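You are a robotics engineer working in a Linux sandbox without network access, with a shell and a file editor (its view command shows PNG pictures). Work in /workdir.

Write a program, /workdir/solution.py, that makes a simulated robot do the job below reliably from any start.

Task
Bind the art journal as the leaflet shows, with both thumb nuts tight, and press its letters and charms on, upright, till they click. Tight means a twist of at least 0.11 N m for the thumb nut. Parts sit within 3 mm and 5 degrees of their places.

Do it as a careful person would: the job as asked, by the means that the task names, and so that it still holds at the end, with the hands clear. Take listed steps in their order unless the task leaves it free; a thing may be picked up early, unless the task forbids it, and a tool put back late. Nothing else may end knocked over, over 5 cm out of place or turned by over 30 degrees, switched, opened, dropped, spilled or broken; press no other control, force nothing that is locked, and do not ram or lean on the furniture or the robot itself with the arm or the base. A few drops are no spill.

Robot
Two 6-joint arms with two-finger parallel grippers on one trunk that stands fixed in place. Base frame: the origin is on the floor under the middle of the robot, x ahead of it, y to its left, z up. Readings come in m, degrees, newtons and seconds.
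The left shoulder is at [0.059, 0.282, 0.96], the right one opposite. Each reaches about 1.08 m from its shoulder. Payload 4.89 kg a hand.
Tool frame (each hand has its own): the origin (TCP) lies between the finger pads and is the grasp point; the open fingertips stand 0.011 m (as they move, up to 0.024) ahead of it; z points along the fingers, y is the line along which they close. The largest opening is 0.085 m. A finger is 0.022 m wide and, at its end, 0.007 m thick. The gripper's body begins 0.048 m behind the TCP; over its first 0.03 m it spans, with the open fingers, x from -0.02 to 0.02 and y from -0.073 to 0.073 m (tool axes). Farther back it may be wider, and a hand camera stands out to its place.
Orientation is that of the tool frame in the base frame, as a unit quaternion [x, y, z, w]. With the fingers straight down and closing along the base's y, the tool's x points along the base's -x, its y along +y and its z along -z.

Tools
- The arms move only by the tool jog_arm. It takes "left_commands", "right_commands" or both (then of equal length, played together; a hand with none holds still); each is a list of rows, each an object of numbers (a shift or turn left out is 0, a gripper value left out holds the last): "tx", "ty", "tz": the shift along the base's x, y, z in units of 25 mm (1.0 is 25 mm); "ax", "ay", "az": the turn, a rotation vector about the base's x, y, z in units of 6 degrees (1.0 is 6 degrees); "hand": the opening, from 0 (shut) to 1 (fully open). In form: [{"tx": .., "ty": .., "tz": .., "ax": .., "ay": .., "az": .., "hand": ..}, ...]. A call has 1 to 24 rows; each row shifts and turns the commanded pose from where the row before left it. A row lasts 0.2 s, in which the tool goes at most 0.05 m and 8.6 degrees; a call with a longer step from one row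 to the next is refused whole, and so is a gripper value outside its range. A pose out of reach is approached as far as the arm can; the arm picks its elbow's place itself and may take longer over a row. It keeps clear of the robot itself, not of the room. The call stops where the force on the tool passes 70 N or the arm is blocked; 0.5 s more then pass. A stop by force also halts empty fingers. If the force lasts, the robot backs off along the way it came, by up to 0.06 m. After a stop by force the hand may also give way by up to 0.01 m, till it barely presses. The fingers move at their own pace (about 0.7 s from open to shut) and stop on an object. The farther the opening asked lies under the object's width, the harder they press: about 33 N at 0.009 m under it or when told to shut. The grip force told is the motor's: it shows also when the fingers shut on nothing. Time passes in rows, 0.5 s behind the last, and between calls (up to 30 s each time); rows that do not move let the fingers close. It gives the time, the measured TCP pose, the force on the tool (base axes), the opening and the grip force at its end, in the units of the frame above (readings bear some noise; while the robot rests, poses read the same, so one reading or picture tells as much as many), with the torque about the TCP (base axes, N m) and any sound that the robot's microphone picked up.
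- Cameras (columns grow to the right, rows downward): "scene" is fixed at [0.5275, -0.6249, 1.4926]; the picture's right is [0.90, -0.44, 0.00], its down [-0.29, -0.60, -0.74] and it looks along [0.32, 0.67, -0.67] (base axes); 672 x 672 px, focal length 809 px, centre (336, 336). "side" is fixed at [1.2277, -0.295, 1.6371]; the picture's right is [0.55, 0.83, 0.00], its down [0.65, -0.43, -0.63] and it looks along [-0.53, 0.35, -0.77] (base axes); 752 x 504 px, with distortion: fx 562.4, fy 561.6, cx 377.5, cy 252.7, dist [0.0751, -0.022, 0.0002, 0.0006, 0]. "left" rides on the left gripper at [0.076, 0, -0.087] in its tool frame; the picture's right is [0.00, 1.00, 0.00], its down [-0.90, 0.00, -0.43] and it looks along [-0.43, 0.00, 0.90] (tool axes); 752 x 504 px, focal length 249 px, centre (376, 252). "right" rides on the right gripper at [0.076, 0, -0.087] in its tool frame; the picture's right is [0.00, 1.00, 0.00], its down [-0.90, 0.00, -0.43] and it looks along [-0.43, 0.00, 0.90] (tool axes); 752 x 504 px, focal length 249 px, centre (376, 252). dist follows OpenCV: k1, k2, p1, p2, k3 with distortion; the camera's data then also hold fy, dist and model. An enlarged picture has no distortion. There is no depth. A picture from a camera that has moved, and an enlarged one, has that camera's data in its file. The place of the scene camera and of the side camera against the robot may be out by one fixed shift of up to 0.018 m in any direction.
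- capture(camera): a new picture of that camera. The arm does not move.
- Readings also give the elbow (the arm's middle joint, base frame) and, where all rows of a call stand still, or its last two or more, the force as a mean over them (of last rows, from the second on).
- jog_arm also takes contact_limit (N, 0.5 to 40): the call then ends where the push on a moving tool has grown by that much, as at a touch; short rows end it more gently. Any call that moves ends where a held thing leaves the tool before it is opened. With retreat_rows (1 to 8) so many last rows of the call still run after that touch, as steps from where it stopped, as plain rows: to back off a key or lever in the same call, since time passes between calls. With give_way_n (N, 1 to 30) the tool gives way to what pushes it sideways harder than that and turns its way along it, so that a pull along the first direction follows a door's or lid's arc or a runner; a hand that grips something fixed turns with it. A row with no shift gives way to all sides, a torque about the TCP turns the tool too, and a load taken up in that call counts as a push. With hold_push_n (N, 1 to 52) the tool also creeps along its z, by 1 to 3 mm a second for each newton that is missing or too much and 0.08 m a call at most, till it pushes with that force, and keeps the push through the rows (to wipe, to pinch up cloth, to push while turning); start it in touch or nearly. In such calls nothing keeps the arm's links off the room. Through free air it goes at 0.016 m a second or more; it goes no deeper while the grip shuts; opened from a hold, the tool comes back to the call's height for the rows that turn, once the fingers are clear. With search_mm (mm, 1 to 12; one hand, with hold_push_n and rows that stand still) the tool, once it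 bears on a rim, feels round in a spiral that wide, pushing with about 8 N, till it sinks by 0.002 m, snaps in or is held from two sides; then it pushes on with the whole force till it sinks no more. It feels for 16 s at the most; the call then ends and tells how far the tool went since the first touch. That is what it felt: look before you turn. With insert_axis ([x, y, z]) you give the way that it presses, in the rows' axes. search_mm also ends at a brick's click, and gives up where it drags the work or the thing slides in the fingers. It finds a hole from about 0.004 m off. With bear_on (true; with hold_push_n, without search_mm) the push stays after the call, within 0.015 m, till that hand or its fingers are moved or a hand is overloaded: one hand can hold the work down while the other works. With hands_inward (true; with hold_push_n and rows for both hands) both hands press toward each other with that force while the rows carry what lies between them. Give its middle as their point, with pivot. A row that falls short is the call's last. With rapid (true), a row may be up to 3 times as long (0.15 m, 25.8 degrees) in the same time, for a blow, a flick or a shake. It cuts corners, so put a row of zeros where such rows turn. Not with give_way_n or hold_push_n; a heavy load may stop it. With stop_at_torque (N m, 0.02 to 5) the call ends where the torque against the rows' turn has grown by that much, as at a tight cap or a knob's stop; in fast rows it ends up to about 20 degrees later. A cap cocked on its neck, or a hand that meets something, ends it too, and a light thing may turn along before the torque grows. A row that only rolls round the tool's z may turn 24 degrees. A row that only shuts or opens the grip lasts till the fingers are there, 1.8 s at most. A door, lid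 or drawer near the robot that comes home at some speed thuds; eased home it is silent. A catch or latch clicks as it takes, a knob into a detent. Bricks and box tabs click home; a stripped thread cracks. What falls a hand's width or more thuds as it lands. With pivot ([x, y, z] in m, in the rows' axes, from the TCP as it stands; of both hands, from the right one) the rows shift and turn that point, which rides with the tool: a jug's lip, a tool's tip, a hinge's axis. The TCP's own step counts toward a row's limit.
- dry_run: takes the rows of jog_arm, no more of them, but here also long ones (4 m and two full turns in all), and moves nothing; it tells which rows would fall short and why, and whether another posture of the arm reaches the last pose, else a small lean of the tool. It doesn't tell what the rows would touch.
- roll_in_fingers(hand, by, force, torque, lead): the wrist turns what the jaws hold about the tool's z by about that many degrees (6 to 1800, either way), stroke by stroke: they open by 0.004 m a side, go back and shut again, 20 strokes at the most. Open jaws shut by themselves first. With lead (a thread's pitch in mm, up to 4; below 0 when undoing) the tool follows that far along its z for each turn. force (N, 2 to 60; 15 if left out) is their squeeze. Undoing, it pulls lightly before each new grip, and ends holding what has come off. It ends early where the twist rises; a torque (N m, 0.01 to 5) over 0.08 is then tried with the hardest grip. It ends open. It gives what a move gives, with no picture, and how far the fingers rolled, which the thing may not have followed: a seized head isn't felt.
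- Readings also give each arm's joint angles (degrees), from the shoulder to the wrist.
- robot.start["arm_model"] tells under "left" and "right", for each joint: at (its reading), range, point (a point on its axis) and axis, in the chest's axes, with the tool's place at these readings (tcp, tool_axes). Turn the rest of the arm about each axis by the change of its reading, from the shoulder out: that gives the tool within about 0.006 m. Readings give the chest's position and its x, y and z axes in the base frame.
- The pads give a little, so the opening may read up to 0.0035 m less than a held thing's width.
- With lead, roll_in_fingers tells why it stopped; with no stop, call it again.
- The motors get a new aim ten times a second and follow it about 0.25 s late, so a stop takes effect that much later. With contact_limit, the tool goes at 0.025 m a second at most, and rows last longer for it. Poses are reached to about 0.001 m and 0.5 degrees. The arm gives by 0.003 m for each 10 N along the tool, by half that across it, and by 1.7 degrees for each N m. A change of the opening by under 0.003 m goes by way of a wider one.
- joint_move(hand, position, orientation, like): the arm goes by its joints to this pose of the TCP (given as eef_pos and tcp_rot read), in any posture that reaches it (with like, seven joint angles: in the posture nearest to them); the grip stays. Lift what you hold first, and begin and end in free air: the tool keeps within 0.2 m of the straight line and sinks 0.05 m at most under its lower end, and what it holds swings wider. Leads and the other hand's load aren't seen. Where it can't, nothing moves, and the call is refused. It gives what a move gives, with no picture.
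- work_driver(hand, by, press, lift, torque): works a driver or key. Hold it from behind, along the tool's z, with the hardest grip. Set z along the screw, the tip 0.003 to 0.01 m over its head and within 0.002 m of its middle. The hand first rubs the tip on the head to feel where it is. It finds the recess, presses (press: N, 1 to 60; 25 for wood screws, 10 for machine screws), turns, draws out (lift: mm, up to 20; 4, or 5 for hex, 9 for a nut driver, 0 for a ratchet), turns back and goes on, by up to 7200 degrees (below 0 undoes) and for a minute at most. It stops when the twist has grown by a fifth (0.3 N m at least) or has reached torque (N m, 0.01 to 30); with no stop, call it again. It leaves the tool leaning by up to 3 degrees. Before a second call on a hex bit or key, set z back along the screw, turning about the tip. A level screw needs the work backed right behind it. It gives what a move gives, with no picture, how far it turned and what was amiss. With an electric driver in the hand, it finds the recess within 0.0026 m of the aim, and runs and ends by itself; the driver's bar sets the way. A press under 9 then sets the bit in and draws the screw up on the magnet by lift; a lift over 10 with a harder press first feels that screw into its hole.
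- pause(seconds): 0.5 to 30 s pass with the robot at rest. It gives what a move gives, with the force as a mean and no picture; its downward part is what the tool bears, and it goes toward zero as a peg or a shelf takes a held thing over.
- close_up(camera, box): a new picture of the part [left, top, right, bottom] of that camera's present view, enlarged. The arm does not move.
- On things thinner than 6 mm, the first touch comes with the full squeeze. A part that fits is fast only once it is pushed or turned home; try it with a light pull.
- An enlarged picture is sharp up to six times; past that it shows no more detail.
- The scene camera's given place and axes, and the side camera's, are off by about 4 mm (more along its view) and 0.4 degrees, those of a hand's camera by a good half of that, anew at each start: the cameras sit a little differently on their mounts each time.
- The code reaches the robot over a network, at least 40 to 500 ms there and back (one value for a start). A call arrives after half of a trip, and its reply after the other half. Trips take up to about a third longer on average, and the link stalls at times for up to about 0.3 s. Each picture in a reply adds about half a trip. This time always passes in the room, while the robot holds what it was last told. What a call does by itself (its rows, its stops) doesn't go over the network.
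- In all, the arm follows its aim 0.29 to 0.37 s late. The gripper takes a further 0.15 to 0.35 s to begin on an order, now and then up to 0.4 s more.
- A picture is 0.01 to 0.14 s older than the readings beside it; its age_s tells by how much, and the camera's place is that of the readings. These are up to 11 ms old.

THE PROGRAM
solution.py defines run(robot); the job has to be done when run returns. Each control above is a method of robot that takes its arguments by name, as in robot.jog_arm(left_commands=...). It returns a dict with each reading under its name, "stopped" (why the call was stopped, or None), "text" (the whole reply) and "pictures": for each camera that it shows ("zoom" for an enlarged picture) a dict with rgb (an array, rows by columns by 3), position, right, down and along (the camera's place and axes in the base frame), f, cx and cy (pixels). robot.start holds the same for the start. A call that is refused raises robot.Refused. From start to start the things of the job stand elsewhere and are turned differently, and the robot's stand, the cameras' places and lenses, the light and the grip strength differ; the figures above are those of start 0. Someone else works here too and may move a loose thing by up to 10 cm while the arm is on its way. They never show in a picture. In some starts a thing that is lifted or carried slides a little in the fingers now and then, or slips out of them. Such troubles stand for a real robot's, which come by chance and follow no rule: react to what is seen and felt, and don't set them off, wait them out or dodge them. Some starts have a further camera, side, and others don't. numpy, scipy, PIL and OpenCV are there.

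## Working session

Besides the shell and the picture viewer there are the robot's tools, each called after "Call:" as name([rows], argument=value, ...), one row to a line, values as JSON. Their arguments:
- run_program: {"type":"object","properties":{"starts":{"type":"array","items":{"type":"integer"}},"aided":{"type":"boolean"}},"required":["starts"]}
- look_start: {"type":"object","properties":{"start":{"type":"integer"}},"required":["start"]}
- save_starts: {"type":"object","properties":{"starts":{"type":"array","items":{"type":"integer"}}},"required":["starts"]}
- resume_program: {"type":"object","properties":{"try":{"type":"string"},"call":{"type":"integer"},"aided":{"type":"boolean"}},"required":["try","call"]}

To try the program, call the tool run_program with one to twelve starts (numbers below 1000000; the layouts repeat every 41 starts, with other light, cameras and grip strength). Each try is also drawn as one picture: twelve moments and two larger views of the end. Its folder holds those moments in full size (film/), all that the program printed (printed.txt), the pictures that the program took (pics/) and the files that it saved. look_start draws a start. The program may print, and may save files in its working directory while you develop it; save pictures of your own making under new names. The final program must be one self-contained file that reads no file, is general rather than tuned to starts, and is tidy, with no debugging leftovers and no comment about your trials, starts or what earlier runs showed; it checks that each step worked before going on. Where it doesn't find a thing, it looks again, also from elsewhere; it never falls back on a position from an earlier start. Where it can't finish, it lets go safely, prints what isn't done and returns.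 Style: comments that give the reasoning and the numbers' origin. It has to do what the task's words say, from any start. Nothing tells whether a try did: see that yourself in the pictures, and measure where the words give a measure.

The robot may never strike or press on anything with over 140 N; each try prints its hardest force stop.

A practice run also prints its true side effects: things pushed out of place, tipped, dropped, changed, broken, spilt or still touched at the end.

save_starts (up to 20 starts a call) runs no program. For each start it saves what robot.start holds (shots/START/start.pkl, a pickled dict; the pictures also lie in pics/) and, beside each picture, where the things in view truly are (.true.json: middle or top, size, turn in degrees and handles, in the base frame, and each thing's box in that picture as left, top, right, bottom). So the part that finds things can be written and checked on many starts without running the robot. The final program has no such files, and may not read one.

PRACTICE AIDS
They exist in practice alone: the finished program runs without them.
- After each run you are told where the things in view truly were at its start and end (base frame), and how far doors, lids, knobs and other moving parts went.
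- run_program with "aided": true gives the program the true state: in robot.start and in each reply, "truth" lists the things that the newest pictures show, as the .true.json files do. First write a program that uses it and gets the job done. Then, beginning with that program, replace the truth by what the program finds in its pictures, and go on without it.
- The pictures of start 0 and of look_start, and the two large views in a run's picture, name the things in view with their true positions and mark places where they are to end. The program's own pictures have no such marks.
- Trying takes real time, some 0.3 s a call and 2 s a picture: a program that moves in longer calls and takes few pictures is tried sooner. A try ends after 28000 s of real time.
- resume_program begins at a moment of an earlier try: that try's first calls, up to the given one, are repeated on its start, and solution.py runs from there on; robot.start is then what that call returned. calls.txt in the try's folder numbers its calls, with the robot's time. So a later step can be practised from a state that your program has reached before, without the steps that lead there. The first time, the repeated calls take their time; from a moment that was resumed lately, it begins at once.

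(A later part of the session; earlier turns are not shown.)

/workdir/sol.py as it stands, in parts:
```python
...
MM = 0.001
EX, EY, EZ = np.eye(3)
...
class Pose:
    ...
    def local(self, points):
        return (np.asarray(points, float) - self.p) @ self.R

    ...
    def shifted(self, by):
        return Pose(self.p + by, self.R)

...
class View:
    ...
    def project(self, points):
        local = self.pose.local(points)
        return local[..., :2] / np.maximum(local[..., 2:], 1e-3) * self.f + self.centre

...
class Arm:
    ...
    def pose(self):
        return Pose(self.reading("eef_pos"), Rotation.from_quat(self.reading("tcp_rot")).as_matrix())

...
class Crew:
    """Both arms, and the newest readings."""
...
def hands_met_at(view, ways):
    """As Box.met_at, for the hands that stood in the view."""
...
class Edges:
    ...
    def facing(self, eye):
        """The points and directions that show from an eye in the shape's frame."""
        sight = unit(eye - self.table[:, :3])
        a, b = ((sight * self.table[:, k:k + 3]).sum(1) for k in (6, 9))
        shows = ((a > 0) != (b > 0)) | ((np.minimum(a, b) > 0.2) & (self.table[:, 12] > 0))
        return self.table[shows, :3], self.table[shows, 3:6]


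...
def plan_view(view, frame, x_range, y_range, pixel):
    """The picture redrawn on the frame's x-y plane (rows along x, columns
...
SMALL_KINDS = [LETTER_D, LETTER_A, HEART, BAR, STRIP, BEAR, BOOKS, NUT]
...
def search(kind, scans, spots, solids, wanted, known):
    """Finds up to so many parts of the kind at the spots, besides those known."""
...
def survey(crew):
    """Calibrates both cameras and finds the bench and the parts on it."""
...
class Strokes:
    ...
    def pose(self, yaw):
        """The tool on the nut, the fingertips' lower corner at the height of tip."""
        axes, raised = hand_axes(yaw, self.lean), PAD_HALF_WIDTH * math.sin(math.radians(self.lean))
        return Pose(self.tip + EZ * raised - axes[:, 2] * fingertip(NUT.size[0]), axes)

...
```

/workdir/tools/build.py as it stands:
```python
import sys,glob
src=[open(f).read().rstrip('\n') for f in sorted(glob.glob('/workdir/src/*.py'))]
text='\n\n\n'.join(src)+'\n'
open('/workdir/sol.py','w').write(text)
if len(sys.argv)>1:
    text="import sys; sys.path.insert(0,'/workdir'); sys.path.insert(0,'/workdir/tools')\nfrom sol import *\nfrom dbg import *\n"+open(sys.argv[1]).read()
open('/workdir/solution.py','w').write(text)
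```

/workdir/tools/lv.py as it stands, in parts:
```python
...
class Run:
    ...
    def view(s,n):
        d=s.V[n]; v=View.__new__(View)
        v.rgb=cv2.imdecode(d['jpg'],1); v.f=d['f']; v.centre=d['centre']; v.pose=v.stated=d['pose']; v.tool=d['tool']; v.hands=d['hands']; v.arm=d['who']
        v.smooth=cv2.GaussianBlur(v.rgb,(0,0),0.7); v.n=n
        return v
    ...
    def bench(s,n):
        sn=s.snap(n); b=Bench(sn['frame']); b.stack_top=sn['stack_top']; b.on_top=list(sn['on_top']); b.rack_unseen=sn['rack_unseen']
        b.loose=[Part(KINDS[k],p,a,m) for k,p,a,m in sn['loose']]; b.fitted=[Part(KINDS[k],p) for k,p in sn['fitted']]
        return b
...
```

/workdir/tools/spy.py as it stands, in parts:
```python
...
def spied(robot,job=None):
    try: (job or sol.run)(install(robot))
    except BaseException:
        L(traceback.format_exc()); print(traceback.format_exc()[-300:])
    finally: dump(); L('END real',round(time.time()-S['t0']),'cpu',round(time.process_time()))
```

```bash
cd /workdir && (python3 tools/dry.py 0 1 2 3 4 5 > /tmp/d1.txt 2>&1 & python3 tools/dry.py 6 7 9 10 11 > /tmp/d2.txt 2>&1; wait); cat /tmp/d1.txt /tmp/d2.txt | grep -v "is bound" | cut -c1-300
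cat > exp/survey.py <<'E'
import spy, sol
def job(robot):
    crew=sol.Crew(robot); b=sol.survey(crew)
def run(robot): spy.spied(robot,job)
E
python3 tools/build.py exp/survey.py
```

```text
0 K [0.81 0.06] sim 726 calls 329 real 34 ['restage letter D', 'restage spacer strip'] [] 0
1 K [0.76 0.01] sim 733 calls 331 real 34 ['restage thumb nut', 'restage spacer strip'] [] 0
Traceback (most recent call last):
  File "/workdir/tools/dry.py", line 60, in <module>
    for n in sys.argv[1:]: dry(int(n),verbose=len(sys.argv)==2)
                           ~~~^^^^^^^^^^^^^^^^^^^^^^^^^^^^^^^^^
  File "/workdir/tools/dry.py", line 31, in dry
    rb=Robot(n); c=rb.crew=Crew(rb); b=rb.bench=(world or fake.world(n)[1]); notes=[]
                                                          ~~~~~~~~~~^^^
  File "/workdir/tools/fake.py", line 12, in world
    read_rack(b,V['rack']); take_stock(b,V['survey'])
    ~~~~~~~~~^^^^^^^^^^^^^
  File "/workdir/sol.py", line 1467, in read_rack
    merits[slot, number] = merit(kind, scans, here.pose.p[None], here.pose.R[None])[0]
                           ~~~~~^^^^^^^^^^^^^^^^^^^^^^^^^^^^^^^^^^^^^^^^^^^^^^^^^^^
  File "/workdir/sol.py", line 1129, in merit
    sums = np.hstack([sum(scan.judge(kind, places[k:k + 2000], axes[k:k + 2000], stride) for scan in scans)
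                      ~~~^^^^^^^^^^^^^^^^^^^^^^^^^^^^^^^^^^^^^^^^^^^^^^^^^^^^^^^^^^^^^^^^^^^^^^^^^^^^^^^^^^
  File "/workdir/sol.py", line 1129, in <genexpr>
    sums = np.hstack([sum(scan.judge(kind, places[k:k + 2000], axes[k:k + 2000], stride) for scan in scans)
                          ^^^^^^^^^^
AttributeError: 'NoneType' object has no attribute 'judge'
6 K [0.76 0.06] sim 682 calls 307 real 34 ['restage letter D'] [] 0
Traceback (most recent call last):
  File "/workdir/tools/dry.py", line 60, in <module>
    for n in sys.argv[1:]: dry(int(n),verbose=len(sys.argv)==2)
                           ~~~^^^^^^^^^^^^^^^^^^^^^^^^^^^^^^^^^
  File "/workdir/tools/dry.py", line 31, in dry
    rb=Robot(n); c=rb.crew=Crew(rb); b=rb.bench=(world or fake.world(n)[1]); notes=[]
                                                          ~~~~~~~~~~^^^
  File "/workdir/tools/fake.py", line 12, in world
    read_rack(b,V['rack']); take_stock(b,V['survey'])
    ~~~~~~~~~^^^^^^^^^^^^^
  File "/workdir/sol.py", line 1467, in read_rack
    merits[slot, number] = merit(kind, scans, here.pose.p[None], here.pose.R[None])[0]
                           ~~~~~^^^^^^^^^^^^^^^^^^^^^^^^^^^^^^^^^^^^^^^^^^^^^^^^^^^
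  File "/workdir/sol.py", line 1129, in merit
    sums = np.hstack([sum(scan.judge(kind, places[k:k + 2000], axes[k:k + 2000], stride) for scan in scans)
                      ~~~^^^^^^^^^^^^^^^^^^^^^^^^^^^^^^^^^^^^^^^^^^^^^^^^^^^^^^^^^^^^^^^^^^^^^^^^^^^^^^^^^^
  File "/workdir/sol.py", line 1129, in <genexpr>
    sums = np.hstack([sum(scan.judge(kind, places[k:k + 2000], axes[k:k + 2000], stride) for scan in scans)
                          ^^^^^^^^^^
AttributeError: 'NoneType' object has no attribute 'judge'
```

Call:
run_program(starts=[12,13,14,15,16,17,18,19,20,21,22,23], aided=true)

```text
start 12: the program ran to its end; ended at 117 s after 66 calls; force stops 0; side effects: none; picture: runs/020_start12/film.png
truly, at the start (base frame, m): pink journal page middle [0.758, -0.187, 0.843], turned 90.0 degrees; spacer strip middle [0.648, 0.328, 0.788], turned 180.0 degrees; yellow journal page middle [0.758, -0.277, 0.843], turned 90.0 degrees; spacer strip middle [0.812, 0.275, 0.797], turned -105.0 degrees; green journal page middle [0.758, -0.097, 0.843], turned 90.0 degrees; spacer strip middle [0.762, 0.437, 0.799], turned 169.0 degrees; blue journal page middle [0.758, -0.322, 0.843], turned 90.0 degrees; spacer strip middle [0.8, 0.385, 0.799], turned 0.0 degrees; purple journal page middle [0.758, -0.232, 0.843], turned 90.0 degrees; spacer strip middle [0.842, 0.385, 0.799], turned 0.0 degrees; front cover middle [0.758, -0.143, 0.843], turned 90.0 degrees; spine bar middle [0.758, 0.166, 0.8], turned -90.0 degrees; thumb nut middle [0.645, 0.43, 0.789], turned 90.0 degrees; thumb nut middle [0.848, -0.015, 0.795], turned 88.0 degrees; letter tile middle [0.647, 0.157, 0.791], turned -53.0 degrees; letter tile middle [0.682, 0.261,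 0.794], turned -111.0 degrees
truly, at the end (base frame, m): pink journal page middle [0.758, -0.187, 0.843], turned 90.0 degrees; spacer strip middle [0.648, 0.328, 0.788], turned 180.0 degrees; yellow journal page middle [0.758, -0.277, 0.843], turned 90.0 degrees; spacer strip middle [0.812, 0.275, 0.797], turned -105.0 degrees; green journal page middle [0.758, -0.097, 0.843], turned 90.0 degrees; spacer strip middle [0.762, 0.437, 0.799], turned 169.0 degrees; blue journal page middle [0.758, -0.322, 0.843], turned 90.0 degrees; spacer strip middle [0.8, 0.385, 0.799], turned 0.0 degrees; purple journal page middle [0.758, -0.232, 0.843], turned 90.0 degrees; spacer strip middle [0.842, 0.385, 0.799], turned 0.0 degrees; front cover middle [0.758, -0.143, 0.843], turned 90.0 degrees; spine bar middle [0.758, 0.166, 0.8], turned -90.0 degrees; thumb nut middle [0.645, 0.43, 0.789], turned 90.0 degrees; thumb nut middle [0.848, -0.015, 0.795], turned 88.0 degrees; letter tile middle [0.647, 0.157, 0.791], turned -53.0 degrees; letter tile middle [0.682, 0.261, 0.794], turned -111.0 degrees

start 13: the program ran to its end; ended at 63 s after 49 calls; force stops 0; side effects: none; picture: runs/020_start13/film.png
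truly, at the start (base frame, m): pink journal page middle [0.708, -0.237, 0.843], turned 90.0 degrees; spacer strip middle [0.624, 0.335, 0.799], turned 0.0 degrees; yellow journal page middle [0.708, -0.327, 0.843], turned 90.0 degrees; spacer strip middle [0.666, 0.335, 0.799], turned 0.0 degrees; green journal page middle [0.708, -0.147, 0.843], turned 90.0 degrees; spacer strip middle [0.708, 0.335, 0.799], turned 0.0 degrees; blue journal page middle [0.708, -0.372, 0.843], turned 90.0 degrees; spacer strip middle [0.75, 0.335, 0.799], turned 0.0 degrees; purple journal page middle [0.708, -0.282, 0.843], turned 90.0 degrees; spacer strip middle [0.792, 0.335, 0.799], turned 0.0 degrees; front cover middle [0.708, -0.193, 0.843], turned 90.0 degrees; spine bar middle [0.681, 0.119, 0.798], turned -92.0 degrees; thumb nut middle [0.637, -0.061, 0.795], turned 132.0 degrees; thumb nut middle [0.828, 0.388, 0.786], turned 67.0 degrees; letter tile middle [0.787, 0.099, 0.794], turned 134.0 degrees; letter tile middle [0.73, 0.186, 0.794], turned -11.0 degrees
truly, at the end (base frame, m): pink journal page middle [0.708, -0.237, 0.843], turned 90.0 degrees; spacer strip middle [0.624, 0.335, 0.799], turned 0.0 degrees; yellow journal page middle [0.708, -0.327, 0.843], turned 90.0 degrees; spacer strip middle [0.666, 0.335, 0.799], turned 0.0 degrees; green journal page middle [0.708, -0.147, 0.843], turned 90.0 degrees; spacer strip middle [0.708, 0.335, 0.799], turned 0.0 degrees; blue journal page middle [0.708, -0.372, 0.843], turned 90.0 degrees; spacer strip middle [0.75, 0.335, 0.799], turned 0.0 degrees; purple journal page middle [0.708, -0.282, 0.843], turned 90.0 degrees; spacer strip middle [0.792, 0.335, 0.799], turned 0.0 degrees; front cover middle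 [0.708, -0.193, 0.843], turned 90.0 degrees; spine bar middle [0.681, 0.119, 0.798], turned -92.0 degrees; thumb nut middle [0.637, -0.061, 0.795], turned 132.0 degrees; thumb nut middle [0.828, 0.388, 0.786], turned 67.0 degrees; letter tile middle [0.787, 0.099, 0.794], turned 134.0 degrees; letter tile middle [0.73, 0.186, 0.794], turned -11.0 degrees

start 14: the program ran to its end; ended at 62 s after 47 calls; force stops 0; side effects: none; picture: runs/020_start14/film.png
truly, at the start (base frame, m): pink journal page middle [0.808, -0.087, 0.843], turned 90.0 degrees; spacer strip middle [0.895, 0.58, 0.79], turned -135.0 degrees; yellow journal page middle [0.808, -0.177, 0.843], turned 90.0 degrees; spacer strip middle [0.766, 0.485, 0.799], turned 0.0 degrees; green journal page middle [0.808, 0.003, 0.843], turned 90.0 degrees; spacer strip middle [0.808, 0.485, 0.799], turned 0.0 degrees; blue journal page middle [0.808, -0.222, 0.843], turned 90.0 degrees; spacer strip middle [0.85, 0.485, 0.799], turned 0.0 degrees; purple journal page middle [0.808, -0.132, 0.843], turned 90.0 degrees; spacer strip middle [0.892, 0.485, 0.799], turned 0.0 degrees; front cover middle [0.808, -0.043, 0.843], turned 90.0 degrees; spine bar middle [0.765, 0.302, 0.792], turned -118.0 degrees; thumb nut middle [0.929, 0.477, 0.786], turned 95.0 degrees; thumb nut middle [0.715, 0.525, 0.795], turned -45.0 degrees; letter tile middle [0.707, 0.187, 0.794], turned 12.0 degrees; letter tile middle [0.7, 0.278, 0.793], turned 148.0 degrees
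truly, at the end (base frame, m): pink journal page middle [0.808, -0.087, 0.843], turned 90.0 degrees; spacer strip middle [0.895, 0.58, 0.79], turned -135.0 degrees; yellow journal page middle [0.808, -0.177, 0.843], turned 90.0 degrees; spacer strip middle [0.766, 0.485, 0.799], turned 0.0 degrees; green journal page middle [0.808, 0.003, 0.843], turned 90.0 degrees; spacer strip middle [0.808, 0.485, 0.799], turned 0.0 degrees; blue journal page middle [0.808, -0.222, 0.843], turned 90.0 degrees; spacer strip middle [0.85, 0.485, 0.799], turned 0.0 degrees; purple journal page middle [0.808, -0.132, 0.843], turned 90.0 degrees; spacer strip middle [0.892, 0.485, 0.799], turned 0.0 degrees; front cover middle [0.808, -0.043, 0.843], turned 90.0 degrees; spine bar middle [0.765, 0.302, 0.792], turned -118.0 degrees; thumb nut middle [0.929, 0.477, 0.786], turned 95.0 degrees; thumb nut middle [0.715, 0.525, 0.795], turned -45.0 degrees; letter tile middle [0.707, 0.187, 0.794], turned 12.0 degrees; letter tile middle [0.7, 0.278, 0.793], turned 148.0 degrees

start 15: the program ran to its end; ended at 159 s after 92 calls; force stops 0; side effects: none; picture: runs/020_start15/film.png
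truly, at the start (base frame, m): pink journal page middle [0.858, -0.187, 0.843], turned 90.0 degrees; spacer strip middle [0.812, 0.286, 0.791], turned 88.0 degrees; yellow journal page middle [0.858, -0.277, 0.843], turned 90.0 degrees; spacer strip middle [0.816, 0.385, 0.799], turned 0.0 degrees; green journal page middle [0.858, -0.097, 0.843], turned 90.0 degrees; spacer strip middle [0.973, 0.459, 0.787], turned -168.0 degrees; blue journal page middle [0.858, -0.322, 0.843], turned 90.0 degrees; spacer strip middle [0.962, 0.342, 0.794], turned -73.0 degrees; purple journal page middle [0.858, -0.232, 0.843], turned 90.0 degrees; spacer strip middle [0.879, 0.236, 0.796], turned -78.0 degrees; front cover middle [0.858, -0.143, 0.843], turned 91.0 degrees; spine bar middle [0.824, 0.158, 0.799], turned 86.0 degrees; thumb nut middle [0.765, 0.072, 0.795], turned -15.0 degrees; thumb nut middle [0.781, -0.057, 0.795], turned -176.0 degrees; letter tile middle [0.744, 0.195, 0.79], turned -11.0 degrees; letter tile middle [0.938, 0.222, 0.794], turned -73.0 degrees
truly, at the end (base frame, m): pink journal page middle [0.858, -0.187, 0.843], turned 90.0 degrees; spacer strip middle [0.812, 0.286, 0.791], turned 88.0 degrees; yellow journal page middle [0.858, -0.277, 0.843], turned 90.0 degrees; spacer strip middle [0.816, 0.385, 0.799], turned 0.0 degrees; green journal page middle [0.858, -0.097, 0.843], turned 90.0 degrees; spacer strip middle [0.973, 0.459, 0.787], turned -168.0 degrees; blue journal page middle [0.858, -0.322, 0.843], turned 90.0 degrees; spacer strip middle [0.962, 0.342, 0.794], turned -73.0 degrees; purple journal page middle [0.858, -0.232, 0.843], turned 90.0 degrees; spacer strip middle [0.879, 0.236, 0.796], turned -78.0 degrees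; front cover middle [0.858, -0.143, 0.843], turned 91.0 degrees; spine bar middle [0.824, 0.158, 0.799], turned 86.0 degrees; thumb nut middle [0.765, 0.072, 0.795], turned -15.0 degrees; thumb nut middle [0.781, -0.057, 0.795], turned -176.0 degrees; letter tile middle [0.744, 0.195, 0.79], turned -11.0 degrees; letter tile middle [0.938, 0.222, 0.794], turned -73.0 degrees

start 16: the program ran to its end; ended at 115 s after 66 calls; force stops 0; side effects: none; picture: runs/020_start16/film.png
truly, at the start (base frame, m): pink journal page middle [0.758, -0.287, 0.843], turned 90.0 degrees; spacer strip middle [0.633, 0.354, 0.782], turned 175.0 degrees; yellow journal page middle [0.758, -0.377, 0.843], turned 90.0 degrees; spacer strip middle [0.716, 0.285, 0.799], turned 0.0 degrees; green journal page middle [0.758, -0.197, 0.843], turned 90.0 degrees; spacer strip middle [0.758, 0.285, 0.799], turned 0.0 degrees; blue journal page middle [0.758, -0.422, 0.843], turned 90.0 degrees; spacer strip middle [0.8, 0.285, 0.799], turned 0.0 degrees; purple journal page middle [0.758, -0.332, 0.843], turned 90.0 degrees; spacer strip middle [0.842, 0.285, 0.799], turned 0.0 degrees; front cover middle [0.758, -0.243, 0.843], turned 90.0 degrees; spine bar middle [0.723, -0.137, 0.792], turned 91.0 degrees; thumb nut middle [0.73, 0.162, 0.795], turned -38.0 degrees; thumb nut middle [0.763, 0.033, 0.795], turned -126.0 degrees; letter tile middle [0.662, 0.247, 0.794], turned 46.0 degrees; letter tile middle [0.685, -0.164, 0.794], turned -71.0 degrees
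truly, at the end (base frame, m): pink journal page middle [0.758, -0.287, 0.843], turned 90.0 degrees; spacer strip middle [0.633, 0.354, 0.782], turned 175.0 degrees; yellow journal page middle [0.758, -0.377, 0.843], turned 90.0 degrees; spacer strip middle [0.716, 0.285, 0.799], turned 0.0 degrees; green journal page middle [0.758, -0.197, 0.843], turned 90.0 degrees; spacer strip middle [0.758, 0.285, 0.799], turned 0.0 degrees; blue journal page middle [0.758, -0.422, 0.843], turned 90.0 degrees; spacer strip middle [0.8, 0.285, 0.799], turned 0.0 degrees; purple journal page middle [0.758, -0.332, 0.843], turned 90.0 degrees; spacer strip middle [0.842, 0.285, 0.799], turned 0.0 degrees; front cover middle [0.758, -0.243, 0.843], turned 90.0 degrees; spine bar middle [0.723, -0.137, 0.792], turned 91.0 degrees; thumb nut middle [0.73, 0.162, 0.795], turned -38.0 degrees; thumb nut middle [0.763, 0.033, 0.795], turned -126.0 degrees; letter tile middle [0.662, 0.247, 0.794], turned 46.0 degrees; letter tile middle [0.685, -0.164, 0.794], turned -71.0 degrees

start 17: the program ran to its end; ended at 63 s after 49 calls; force stops 0; side effects: none; picture: runs/020_start17/film.png
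truly, at the start (base frame, m): pink journal page middle [0.758, -0.187, 0.843], turned 90.0 degrees; spacer strip middle [0.674, 0.385, 0.799], turned 0.0 degrees; yellow journal page middle [0.758, -0.277, 0.843], turned 90.0 degrees; spacer strip middle [0.716, 0.385, 0.799], turned 0.0 degrees; green journal page middle [0.758, -0.097, 0.843], turned 90.0 degrees; spacer strip middle [0.758, 0.385, 0.799], turned 0.0 degrees; blue journal page middle [0.758, -0.322, 0.843], turned 90.0 degrees; spacer strip middle [0.8, 0.385, 0.799], turned 0.0 degrees; purple journal page middle [0.758, -0.232, 0.843], turned 90.0 degrees; spacer strip middle [0.842, 0.385, 0.799], turned 0.0 degrees; front cover middle [0.758, -0.143, 0.843], turned 90.0 degrees; spine bar middle [0.712, 0.206, 0.792], turned -82.0 degrees; thumb nut middle [0.708, 0.532, 0.786], turned 24.0 degrees; thumb nut middle [0.768, 0.151, 0.795], turned -159.0 degrees; letter tile middle [0.678, 0.275, 0.794], turned -90.0 degrees; letter tile middle [0.761, 0.265, 0.794], turned -134.0 degrees
truly, at the end (base frame, m): pink journal page middle [0.758, -0.187, 0.843], turned 90.0 degrees; spacer strip middle [0.674, 0.385, 0.799], turned 0.0 degrees; yellow journal page middle [0.758, -0.277, 0.843], turned 90.0 degrees; spacer strip middle [0.716, 0.385, 0.799], turned 0.0 degrees; green journal page middle [0.758, -0.097, 0.843], turned 90.0 degrees; spacer strip middle [0.758, 0.385, 0.799], turned 0.0 degrees; blue journal page middle [0.758, -0.322, 0.843], turned 90.0 degrees; spacer strip middle [0.8, 0.385, 0.799], turned 0.0 degrees; purple journal page middle [0.758, -0.232, 0.843], turned 90.0 degrees; spacer strip middle [0.842, 0.385, 0.799], turned 0.0 degrees; front cover middle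 [0.758, -0.143, 0.843], turned 90.0 degrees; spine bar middle [0.712, 0.206, 0.792], turned -82.0 degrees; thumb nut middle [0.708, 0.532, 0.786], turned 24.0 degrees; thumb nut middle [0.768, 0.151, 0.795], turned -159.0 degrees; letter tile middle [0.678, 0.275, 0.794], turned -90.0 degrees; letter tile middle [0.761, 0.265, 0.794], turned -134.0 degrees

start 18: the program ran to its end; ended at 84 s after 57 calls; force stops 0; side effects: none; picture: runs/020_start18/film.png
truly, at the start (base frame, m): pink journal page middle [0.908, -0.237, 0.843], turned 90.0 degrees; spacer strip middle [0.821, 0.434, 0.794], turned -166.0 degrees; yellow journal page middle [0.908, -0.327, 0.843], turned 90.0 degrees; spacer strip middle [0.869, 0.242, 0.791], turned -107.0 degrees; green journal page middle [0.908, -0.147, 0.843], turned 90.0 degrees; spacer strip middle [0.913, 0.385, 0.798], turned -179.0 degrees; blue journal page middle [0.908, -0.372, 0.843], turned 90.0 degrees; spacer strip middle [0.95, 0.335, 0.799], turned 0.0 degrees; purple journal page middle [0.908, -0.282, 0.843], turned 90.0 degrees; spacer strip middle [1.034, 0.308, 0.787], turned 169.0 degrees; front cover middle [0.908, -0.193, 0.843], turned 90.0 degrees; spine bar middle [0.908, 0.116, 0.8], turned -90.0 degrees; thumb nut middle [0.882, 0.08, 0.795], turned 27.0 degrees; thumb nut middle [0.855, 0.31, 0.795], turned -45.0 degrees; letter tile middle [0.792, 0.235, 0.79], turned 5.0 degrees; letter tile middle [0.915, 0.201, 0.794], turned 5.0 degrees
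truly, at the end (base frame, m): pink journal page middle [0.908, -0.237, 0.843], turned 90.0 degrees; spacer strip middle [0.821, 0.434, 0.794], turned -166.0 degrees; yellow journal page middle [0.908, -0.327, 0.843], turned 90.0 degrees; spacer strip middle [0.869, 0.242, 0.791], turned -107.0 degrees; green journal page middle [0.908, -0.147, 0.843], turned 90.0 degrees; spacer strip middle [0.913, 0.385, 0.798], turned -179.0 degrees; blue journal page middle [0.908, -0.372, 0.843], turned 90.0 degrees; spacer strip middle [0.95, 0.335, 0.799], turned 0.0 degrees; purple journal page middle [0.908, -0.282, 0.843], turned 90.0 degrees; spacer strip middle [1.034, 0.308, 0.787], turned 169.0 degrees; front cover middle [0.908, -0.193, 0.843], turned 90.0 degrees; spine bar middle [0.908, 0.116, 0.8], turned -90.0 degrees; thumb nut middle [0.882, 0.08, 0.795], turned 27.0 degrees; thumb nut middle [0.855, 0.31, 0.795], turned -45.0 degrees; letter tile middle [0.792, 0.235, 0.79], turned 5.0 degrees; letter tile middle [0.915, 0.201, 0.794], turned 5.0 degrees

start 19: the program ran to its end; ended at 168 s after 94 calls; force stops 0; side effects: none; picture: runs/020_start19/film.png
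truly, at the start (base frame, m): pink journal page middle [0.858, -0.237, 0.843], turned 90.0 degrees; spacer strip middle [0.777, 0.395, 0.799], turned -5.0 degrees; yellow journal page middle [0.858, -0.327, 0.843], turned 90.0 degrees; spacer strip middle [0.946, 0.27, 0.8], turned 1.0 degrees; green journal page middle [0.858, -0.147, 0.843], turned 90.0 degrees; spacer strip middle [0.81, 0.097, 0.796], turned 100.0 degrees; blue journal page middle [0.858, -0.372, 0.843], turned 90.0 degrees; spacer strip middle [0.9, 0.335, 0.799], turned 0.0 degrees; purple journal page middle [0.858, -0.282, 0.843], turned 90.0 degrees; spacer strip middle [0.974, 0.333, 0.791], turned 16.0 degrees; front cover middle [0.858, -0.193, 0.843], turned 90.0 degrees; spine bar middle [0.875, -0.086, 0.792], turned -88.0 degrees; thumb nut middle [0.825, 0.225, 0.795], turned -90.0 degrees; thumb nut middle [0.833, 0.149, 0.795], turned -81.0 degrees; letter tile middle [0.749, 0.139, 0.792], turned -39.0 degrees; letter tile middle [0.892, -0.113, 0.794], turned -167.0 degrees
truly, at the end (base frame, m): pink journal page middle [0.858, -0.237, 0.843], turned 90.0 degrees; spacer strip middle [0.777, 0.395, 0.799], turned -5.0 degrees; yellow journal page middle [0.858, -0.327, 0.843], turned 90.0 degrees; spacer strip middle [0.946, 0.27, 0.8], turned 1.0 degrees; green journal page middle [0.858, -0.147, 0.843], turned 90.0 degrees; spacer strip middle [0.81, 0.097, 0.796], turned 100.0 degrees; blue journal page middle [0.858, -0.372, 0.843], turned 90.0 degrees; spacer strip middle [0.9, 0.335, 0.799], turned 0.0 degrees; purple journal page middle [0.858, -0.282, 0.843], turned 90.0 degrees; spacer strip middle [0.974, 0.333, 0.791], turned 16.0 degrees; front cover middle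 [0.858, -0.193, 0.843], turned 90.0 degrees; spine bar middle [0.875, -0.086, 0.792], turned -88.0 degrees; thumb nut middle [0.825, 0.225, 0.795], turned -90.0 degrees; thumb nut middle [0.833, 0.149, 0.795], turned -81.0 degrees; letter tile middle [0.749, 0.139, 0.792], turned -39.0 degrees; letter tile middle [0.892, -0.113, 0.794], turned -167.0 degrees

start 20: the program ran to its end; ended at 113 s after 66 calls; force stops 0; side effects: none; picture: runs/020_start20/film.png
truly, at the start (base frame, m): pink journal page middle [0.708, -0.137, 0.843], turned 90.0 degrees; spacer strip middle [0.815, 0.506, 0.791], turned 26.0 degrees; yellow journal page middle [0.708, -0.227, 0.843], turned 90.0 degrees; spacer strip middle [0.637, 0.496, 0.799], turned 18.0 degrees; green journal page middle [0.708, -0.047, 0.843], turned 90.0 degrees; spacer strip middle [0.602, 0.416, 0.794], turned 10.0 degrees; blue journal page middle [0.708, -0.272, 0.843], turned 90.0 degrees; spacer strip middle [0.724, 0.492, 0.799], turned 177.0 degrees; purple journal page middle [0.708, -0.182, 0.843], turned 90.0 degrees; spacer strip middle [0.821, 0.386, 0.794], turned -89.0 degrees; front cover middle [0.708, -0.093, 0.843], turned 90.0 degrees; spine bar middle [0.671, 0.227, 0.801], turned -65.0 degrees; thumb nut middle [0.671, 0.351, 0.795], turned 58.0 degrees; thumb nut middle [0.634, 0.016, 0.795], turned -155.0 degrees; letter tile middle [0.628, 0.325, 0.794], turned -90.0 degrees; letter tile middle [0.787, 0.21, 0.794], turned -127.0 degrees
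truly, at the end (base frame, m): pink journal page middle [0.708, -0.137, 0.843], turned 90.0 degrees; spacer strip middle [0.815, 0.506, 0.791], turned 26.0 degrees; yellow journal page middle [0.708, -0.227, 0.843], turned 90.0 degrees; spacer strip middle [0.637, 0.496, 0.799], turned 18.0 degrees; green journal page middle [0.708, -0.047, 0.843], turned 90.0 degrees; spacer strip middle [0.602, 0.416, 0.794], turned 10.0 degrees; blue journal page middle [0.708, -0.272, 0.843], turned 90.0 degrees; spacer strip middle [0.724, 0.492, 0.799], turned 177.0 degrees; purple journal page middle [0.708, -0.182, 0.843], turned 90.0 degrees; spacer strip middle [0.821, 0.386, 0.794], turned -89.0 degrees; front cover middle [0.708, -0.093, 0.843], turned 90.0 degrees; spine bar middle [0.671, 0.227, 0.801], turned -65.0 degrees; thumb nut middle [0.671, 0.351, 0.795], turned 58.0 degrees; thumb nut middle [0.634, 0.016, 0.795], turned -155.0 degrees; letter tile middle [0.628, 0.325, 0.794], turned -90.0 degrees; letter tile middle [0.787, 0.21, 0.794], turned -127.0 degrees

start 21: the program ran to its end; ended at 127 s after 76 calls; force stops 0; side effects: none; picture: runs/020_start21/film.png
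truly, at the start (base frame, m): pink journal page middle [0.858, -0.287, 0.843], turned 90.0 degrees; spacer strip middle [0.833, 0.34, 0.799], turned 43.0 degrees; yellow journal page middle [0.858, -0.377, 0.843], turned 90.0 degrees; spacer strip middle [0.778, 0.113, 0.791], turned -175.0 degrees; green journal page middle [0.858, -0.197, 0.843], turned 90.0 degrees; spacer strip middle [0.913, 0.388, 0.788], turned -70.0 degrees; blue journal page middle [0.858, -0.422, 0.843], turned 90.0 degrees; spacer strip middle [0.836, 0.193, 0.797], turned -170.0 degrees; purple journal page middle [0.858, -0.332, 0.843], turned 90.0 degrees; spacer strip middle [0.942, 0.285, 0.799], turned 0.0 degrees; front cover middle [0.858, -0.243, 0.843], turned 90.0 degrees; spine bar middle [0.876, -0.139, 0.792], turned 102.0 degrees; thumb nut middle [0.908, 0.032, 0.795], turned 179.0 degrees; thumb nut middle [0.835, 0.066, 0.795], turned -72.0 degrees; letter tile middle [0.975, 0.252, 0.785], turned -3.0 degrees; letter tile middle [0.948, 0.041, 0.794], turned -1.0 degrees
truly, at the end (base frame, m): pink journal page middle [0.858, -0.287, 0.843], turned 90.0 degrees; spacer strip middle [0.833, 0.34, 0.799], turned 43.0 degrees; yellow journal page middle [0.858, -0.377, 0.843], turned 90.0 degrees; spacer strip middle [0.778, 0.113, 0.791], turned -175.0 degrees; green journal page middle [0.858, -0.197, 0.843], turned 90.0 degrees; spacer strip middle [0.913, 0.388, 0.788], turned -70.0 degrees; blue journal page middle [0.858, -0.422, 0.843], turned 90.0 degrees; spacer strip middle [0.836, 0.193, 0.797], turned -170.0 degrees; purple journal page middle [0.858, -0.332, 0.843], turned 90.0 degrees; spacer strip middle [0.942, 0.285, 0.799], turned 0.0 degrees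; front cover middle [0.858, -0.243, 0.843], turned 90.0 degrees; spine bar middle [0.876, -0.139, 0.792], turned 102.0 degrees; thumb nut middle [0.908, 0.032, 0.795], turned 179.0 degrees; thumb nut middle [0.835, 0.066, 0.795], turned -72.0 degrees; letter tile middle [0.975, 0.252, 0.785], turned -3.0 degrees; letter tile middle [0.948, 0.041, 0.794], turned -1.0 degrees

start 22: the program ran to its end; ended at 72 s after 49 calls; force stops 0; side effects: none; picture: runs/020_start22/film.png
truly, at the start (base frame, m): pink journal page middle [0.708, -0.237, 0.843], turned 90.0 degrees; spacer strip middle [0.634, 0.281, 0.799], turned -1.0 degrees; yellow journal page middle [0.708, -0.327, 0.843], turned 90.0 degrees; spacer strip middle [0.772, 0.248, 0.797], turned 0.0 degrees; green journal page middle [0.708, -0.147, 0.843], turned 90.0 degrees; spacer strip middle [0.708, 0.335, 0.799], turned 0.0 degrees; blue journal page middle [0.708, -0.372, 0.843], turned 90.0 degrees; spacer strip middle [0.831, 0.362, 0.786], turned 9.0 degrees; purple journal page middle [0.708, -0.282, 0.843], turned 90.0 degrees; spacer strip middle [0.792, 0.335, 0.799], turned 0.0 degrees; front cover middle [0.708, -0.193, 0.843], turned 90.0 degrees; spine bar middle [0.8, -0.035, 0.792], turned 0.0 degrees; thumb nut middle [0.591, 0.218, 0.786], turned -9.0 degrees; thumb nut middle [0.739, -0.113, 0.795], turned -45.0 degrees; letter tile middle [0.622, 0.379, 0.794], turned 1.0 degrees; letter tile middle [0.68, 0.17, 0.794], turned -90.0 degrees
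truly, at the end (base frame, m): pink journal page middle [0.708, -0.237, 0.843], turned 90.0 degrees; spacer strip middle [0.634, 0.281, 0.799], turned -1.0 degrees; yellow journal page middle [0.708, -0.327, 0.843], turned 90.0 degrees; spacer strip middle [0.772, 0.248, 0.797], turned 0.0 degrees; green journal page middle [0.708, -0.147, 0.843], turned 90.0 degrees; spacer strip middle [0.708, 0.335, 0.799], turned 0.0 degrees; blue journal page middle [0.708, -0.372, 0.843], turned 90.0 degrees; spacer strip middle [0.831, 0.362, 0.786], turned 9.0 degrees; purple journal page middle [0.708, -0.282, 0.843], turned 90.0 degrees; spacer strip middle [0.792, 0.335, 0.799], turned 0.0 degrees; front cover middle [0.708, -0.193, 0.843], turned 90.0 degrees; spine bar middle [0.8, -0.035, 0.792], turned 0.0 degrees; thumb nut middle [0.591, 0.218, 0.786], turned -9.0 degrees; thumb nut middle [0.739, -0.113, 0.795], turned -45.0 degrees; letter tile middle [0.622, 0.379, 0.794], turned 1.0 degrees; letter tile middle [0.68, 0.17, 0.794], turned -90.0 degrees

start 23: the program ran to its end; ended at 106 s after 64 calls; force stops 0; side effects: none; picture: runs/020_start23/film.png
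truly, at the start (base frame, m): pink journal page middle [0.858, -0.187, 0.843], turned 90.0 degrees; spacer strip middle [0.815, 0.443, 0.799], turned 156.0 degrees; yellow journal page middle [0.858, -0.277, 0.843], turned 90.0 degrees; spacer strip middle [0.76, 0.133, 0.791], turned 1.0 degrees; green journal page middle [0.858, -0.097, 0.843], turned 90.0 degrees; spacer strip middle [0.858, 0.385, 0.799], turned 0.0 degrees; blue journal page middle [0.858, -0.322, 0.843], turned 90.0 degrees; spacer strip middle [0.92, 0.475, 0.794], turned 157.0 degrees; purple journal page middle [0.858, -0.232, 0.843], turned 90.0 degrees; spacer strip middle [0.809, 0.277, 0.799], turned 83.0 degrees; front cover middle [0.858, -0.143, 0.843], turned 90.0 degrees; spine bar middle [0.858, 0.166, 0.8], turned -90.0 degrees; thumb nut middle [0.897, 0.2, 0.795], turned -25.0 degrees; thumb nut middle [0.936, 0.22, 0.795], turned -90.0 degrees; letter tile middle [0.778, 0.275, 0.794], turned -91.0 degrees; letter tile middle [0.899, -0.016, 0.794], turned -158.0 degrees
truly, at the end (base frame, m): pink journal page middle [0.858, -0.187, 0.843], turned 90.0 degrees; spacer strip middle [0.815, 0.443, 0.799], turned 156.0 degrees; yellow journal page middle [0.858, -0.277, 0.843], turned 90.0 degrees; spacer strip middle [0.76, 0.133, 0.791], turned 1.0 degrees; green journal page middle [0.858, -0.097, 0.843], turned 90.0 degrees; spacer strip middle [0.858, 0.385, 0.799], turned 0.0 degrees; blue journal page middle [0.858, -0.322, 0.843], turned 90.0 degrees; spacer strip middle [0.92, 0.475, 0.794], turned 157.0 degrees; purple journal page middle [0.858, -0.232, 0.843], turned 90.0 degrees; spacer strip middle [0.809, 0.277, 0.799], turned 83.0 degrees; front cover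 middle [0.858, -0.143, 0.843], turned 90.0 degrees; spine bar middle [0.858, 0.166, 0.8], turned -90.0 degrees; thumb nut middle [0.897, 0.2, 0.795], turned -25.0 degrees; thumb nut middle [0.936, 0.22, 0.795], turned -90.0 degrees; letter tile middle [0.778, 0.275, 0.794], turned -91.0 degrees; letter tile middle [0.899, -0.016, 0.794], turned -158.0 degrees
```

```bash
cd /workdir; ls runs | tail -14; for s in 12 13 14 15 16 17 18 19 20 21 22 23; do echo "== $s $(grep -E 'END' runs/020_start$s/log.txt)"; grep -E "stock views|Trace|Error|MISHAP|STOP" runs/020_start$s/log.txt | cut -c1-200; done
```

```text
018_start8
019_start8
020_start12
020_start13
020_start14
020_start15
020_start16
020_start17
020_start18
020_start19
020_start20
020_start21
020_start22
020_start23
== 12   116.4 END real 224 cpu 33
   72.2 stock views [7, 8, 9, 10, 11, 12, 13, 14] missing ['letter D', 'thumb nut']
  116.4 stock views [23, 24, 25, 26, 27, 28, 29, 30] missing ['letter D']
== 13    62.8 END real 154 cpu 27
   62.8 stock views [7, 8, 9, 10, 11, 12, 13, 14] missing []
== 14    61.5 END real 142 cpu 24
   61.5 stock views [7, 8, 9, 10, 11, 12, 13, 14] missing []
== 15   158.7 END real 289 cpu 37
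  117.0 stock views [21, 22, 23, 24, 25, 26, 27, 28] missing ['spacer strip']
  158.7 stock views [36, 37, 38, 39, 40, 41, 42, 43] missing []
== 16   114.6 END real 223 cpu 34
   69.5 stock views [7, 8, 9, 10, 11, 12, 13, 14] missing ['books charm']
  114.6 stock views [23, 24, 25, 26, 27, 28, 29, 30] missing []
== 17    62.8 END real 144 cpu 24
   62.8 stock views [7, 8, 9, 10, 11, 12, 13, 14] missing []
== 18    84.0 END real 172 cpu 24
   84.0 stock views [12, 13, 14, 15, 16, 17, 18, 19] missing []
== 19   167.2 END real 305 cpu 36
  123.5 stock views [21, 22, 23, 24, 25, 26, 27, 28] missing ['heart charm']
  167.2 stock views [37, 38, 39, 40, 41, 42, 43, 44] missing ['heart charm']
== 20   113.0 END real 230 cpu 34
   69.2 stock views [7, 8, 9, 10, 11, 12, 13, 14] missing ['heart charm']
  113.0 stock views [23, 24, 25, 26, 27, 28, 29, 30] missing ['heart charm']
== 21   127.1 END real 239 cpu 37
   82.8 stock views [12, 13, 14, 15, 16, 17, 18, 19] missing ['books charm']
  127.1 stock views [28, 29, 30, 31, 32, 33, 34, 35] missing ['books charm']
== 22    71.8 END real 160 cpu 24
   71.8 stock views [7, 8, 9, 10, 11, 12, 13, 14] missing []
== 23   105.4 END real 202 cpu 33
   63.1 stock views [7, 8, 9, 10, 11, 12, 13, 14] missing ['letter D']
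  105.4 stock views [22, 23, 24, 25, 26, 27, 28, 29] missing ['letter D']
```

```bash
cd /workdir && cat > tools/plan.py <<'E'
"""plan view of a run's survey with the found parts drawn in"""
import sys; sys.path[:0]=['/workdir','/workdir/tools']
import lv, cv2, numpy as np
from sol import *
def overlay(v,parts,w=None):
    im=v.rgb[...,::-1].copy()
    for p in parts:
        loc,_=p.kind.edges.facing(p.pose.local(v.pose.p))
        for u in v.project(p.pose(loc)): cv2.circle(im,(int(round(u[0]*8)),int(round(u[1]*8))),6,(0,0,255),-1,cv2.LINE_AA,3)
    cv2.putText(im,str(v.n),(5,22),0,.8,(0,0,255),2)
    return im if w is None else cv2.resize(im,(w,int(w*im.shape[0]/im.shape[1])),interpolation=cv2.INTER_AREA)
def grid(ims,path,cols):
    while len(ims)%cols: ims.append(ims[0]*0)
    h=min(i.shape[0] for i in ims)
    cv2.imwrite(path,np.vstack([np.hstack([i[:h] for i in ims[k:k+cols]]) for k in range(0,len(ims),cols)]))
def plan(r,ns,n=None,px=.7):
    b=r.bench(n); out=None; best=None
    for k in ns:
        v=r.view(k); v.rgb=overlay(v,[p for p in b.loose if p.kind in SMALL_KINDS])
        im,pts=plan_view(v,b.frame.shifted(.005*EZ),(-.14,.17),(-.17,.55),px*MM)
        d=np.linalg.norm((pts-v.pose.p)[...,:2],axis=-1)+10*(im.sum(-1)==0)+10*np.isfinite(cv2.resize(np.minimum(hands_met_at(v,pts[::4,::4]-v.pose.p),1e9).astype(np.float32),im.shape[1::-1],interpolation=0)/1e9*np.where(cv2.resize(np.minimum(hands_met_at(v,pts[::4,::4]-v.pose.p),1e9).astype(np.float32),im.shape[1::-1],interpolation=0)>1e8,np.inf,1))
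        if out is None: out,best=im,d
        else: m=d<best; out[m]=im[m]; best=np.minimum(best,d)
    return out[::-1,::-1].copy()
E
python3 - <<'E'
import sys; sys.path[:0]=['/workdir','/workdir/tools']
import lv, plan, cv2, numpy as np
ims=[]
for s,n0 in ((12,7),(19,21),(20,7),(21,12),(23,7),(16,7)):
    r=lv.Run(f'020_start{s}'); im=plan.plan(r,range(n0+2,n0+8),px=.8); cv2.putText(im,str(s),(5,22),0,.8,(0,0,255),2); ims.append(im)
plan.grid(ims,'/tmp/a.png',2)
E
grep -h "err" runs/020_start*/log.txt | python3 -c "
import sys,re
for l in sys.stdin:
    m=re.search(r'err\[([^]]*)\]',l); e=[float(x) for x in m.group(1).split()]
    if max(map(abs,e))>1.6 and ('letter' not in l or max(map(abs,e))<12): print(l[:150].rstrip())"
```

```text
  114.6     spacer strip [  0.3 325.1   8.2] y89.9 t0.0 s0.85 m0.73 | err[ 0.4 -0.2 -1.9] ty90 tt0
  114.6     spacer strip [ 42.8 325.2   8.1] y89.9 t0.0 s0.71 m0.65 | err[ 0.9 -0.2 -1.9] ty90 tt0
   84.0     spacer strip [156.8 340.8  -0.9] y90.1 t25.2 s0.48 m0.44 | err[30.9 42.6  1. ] ty259 tt12
```

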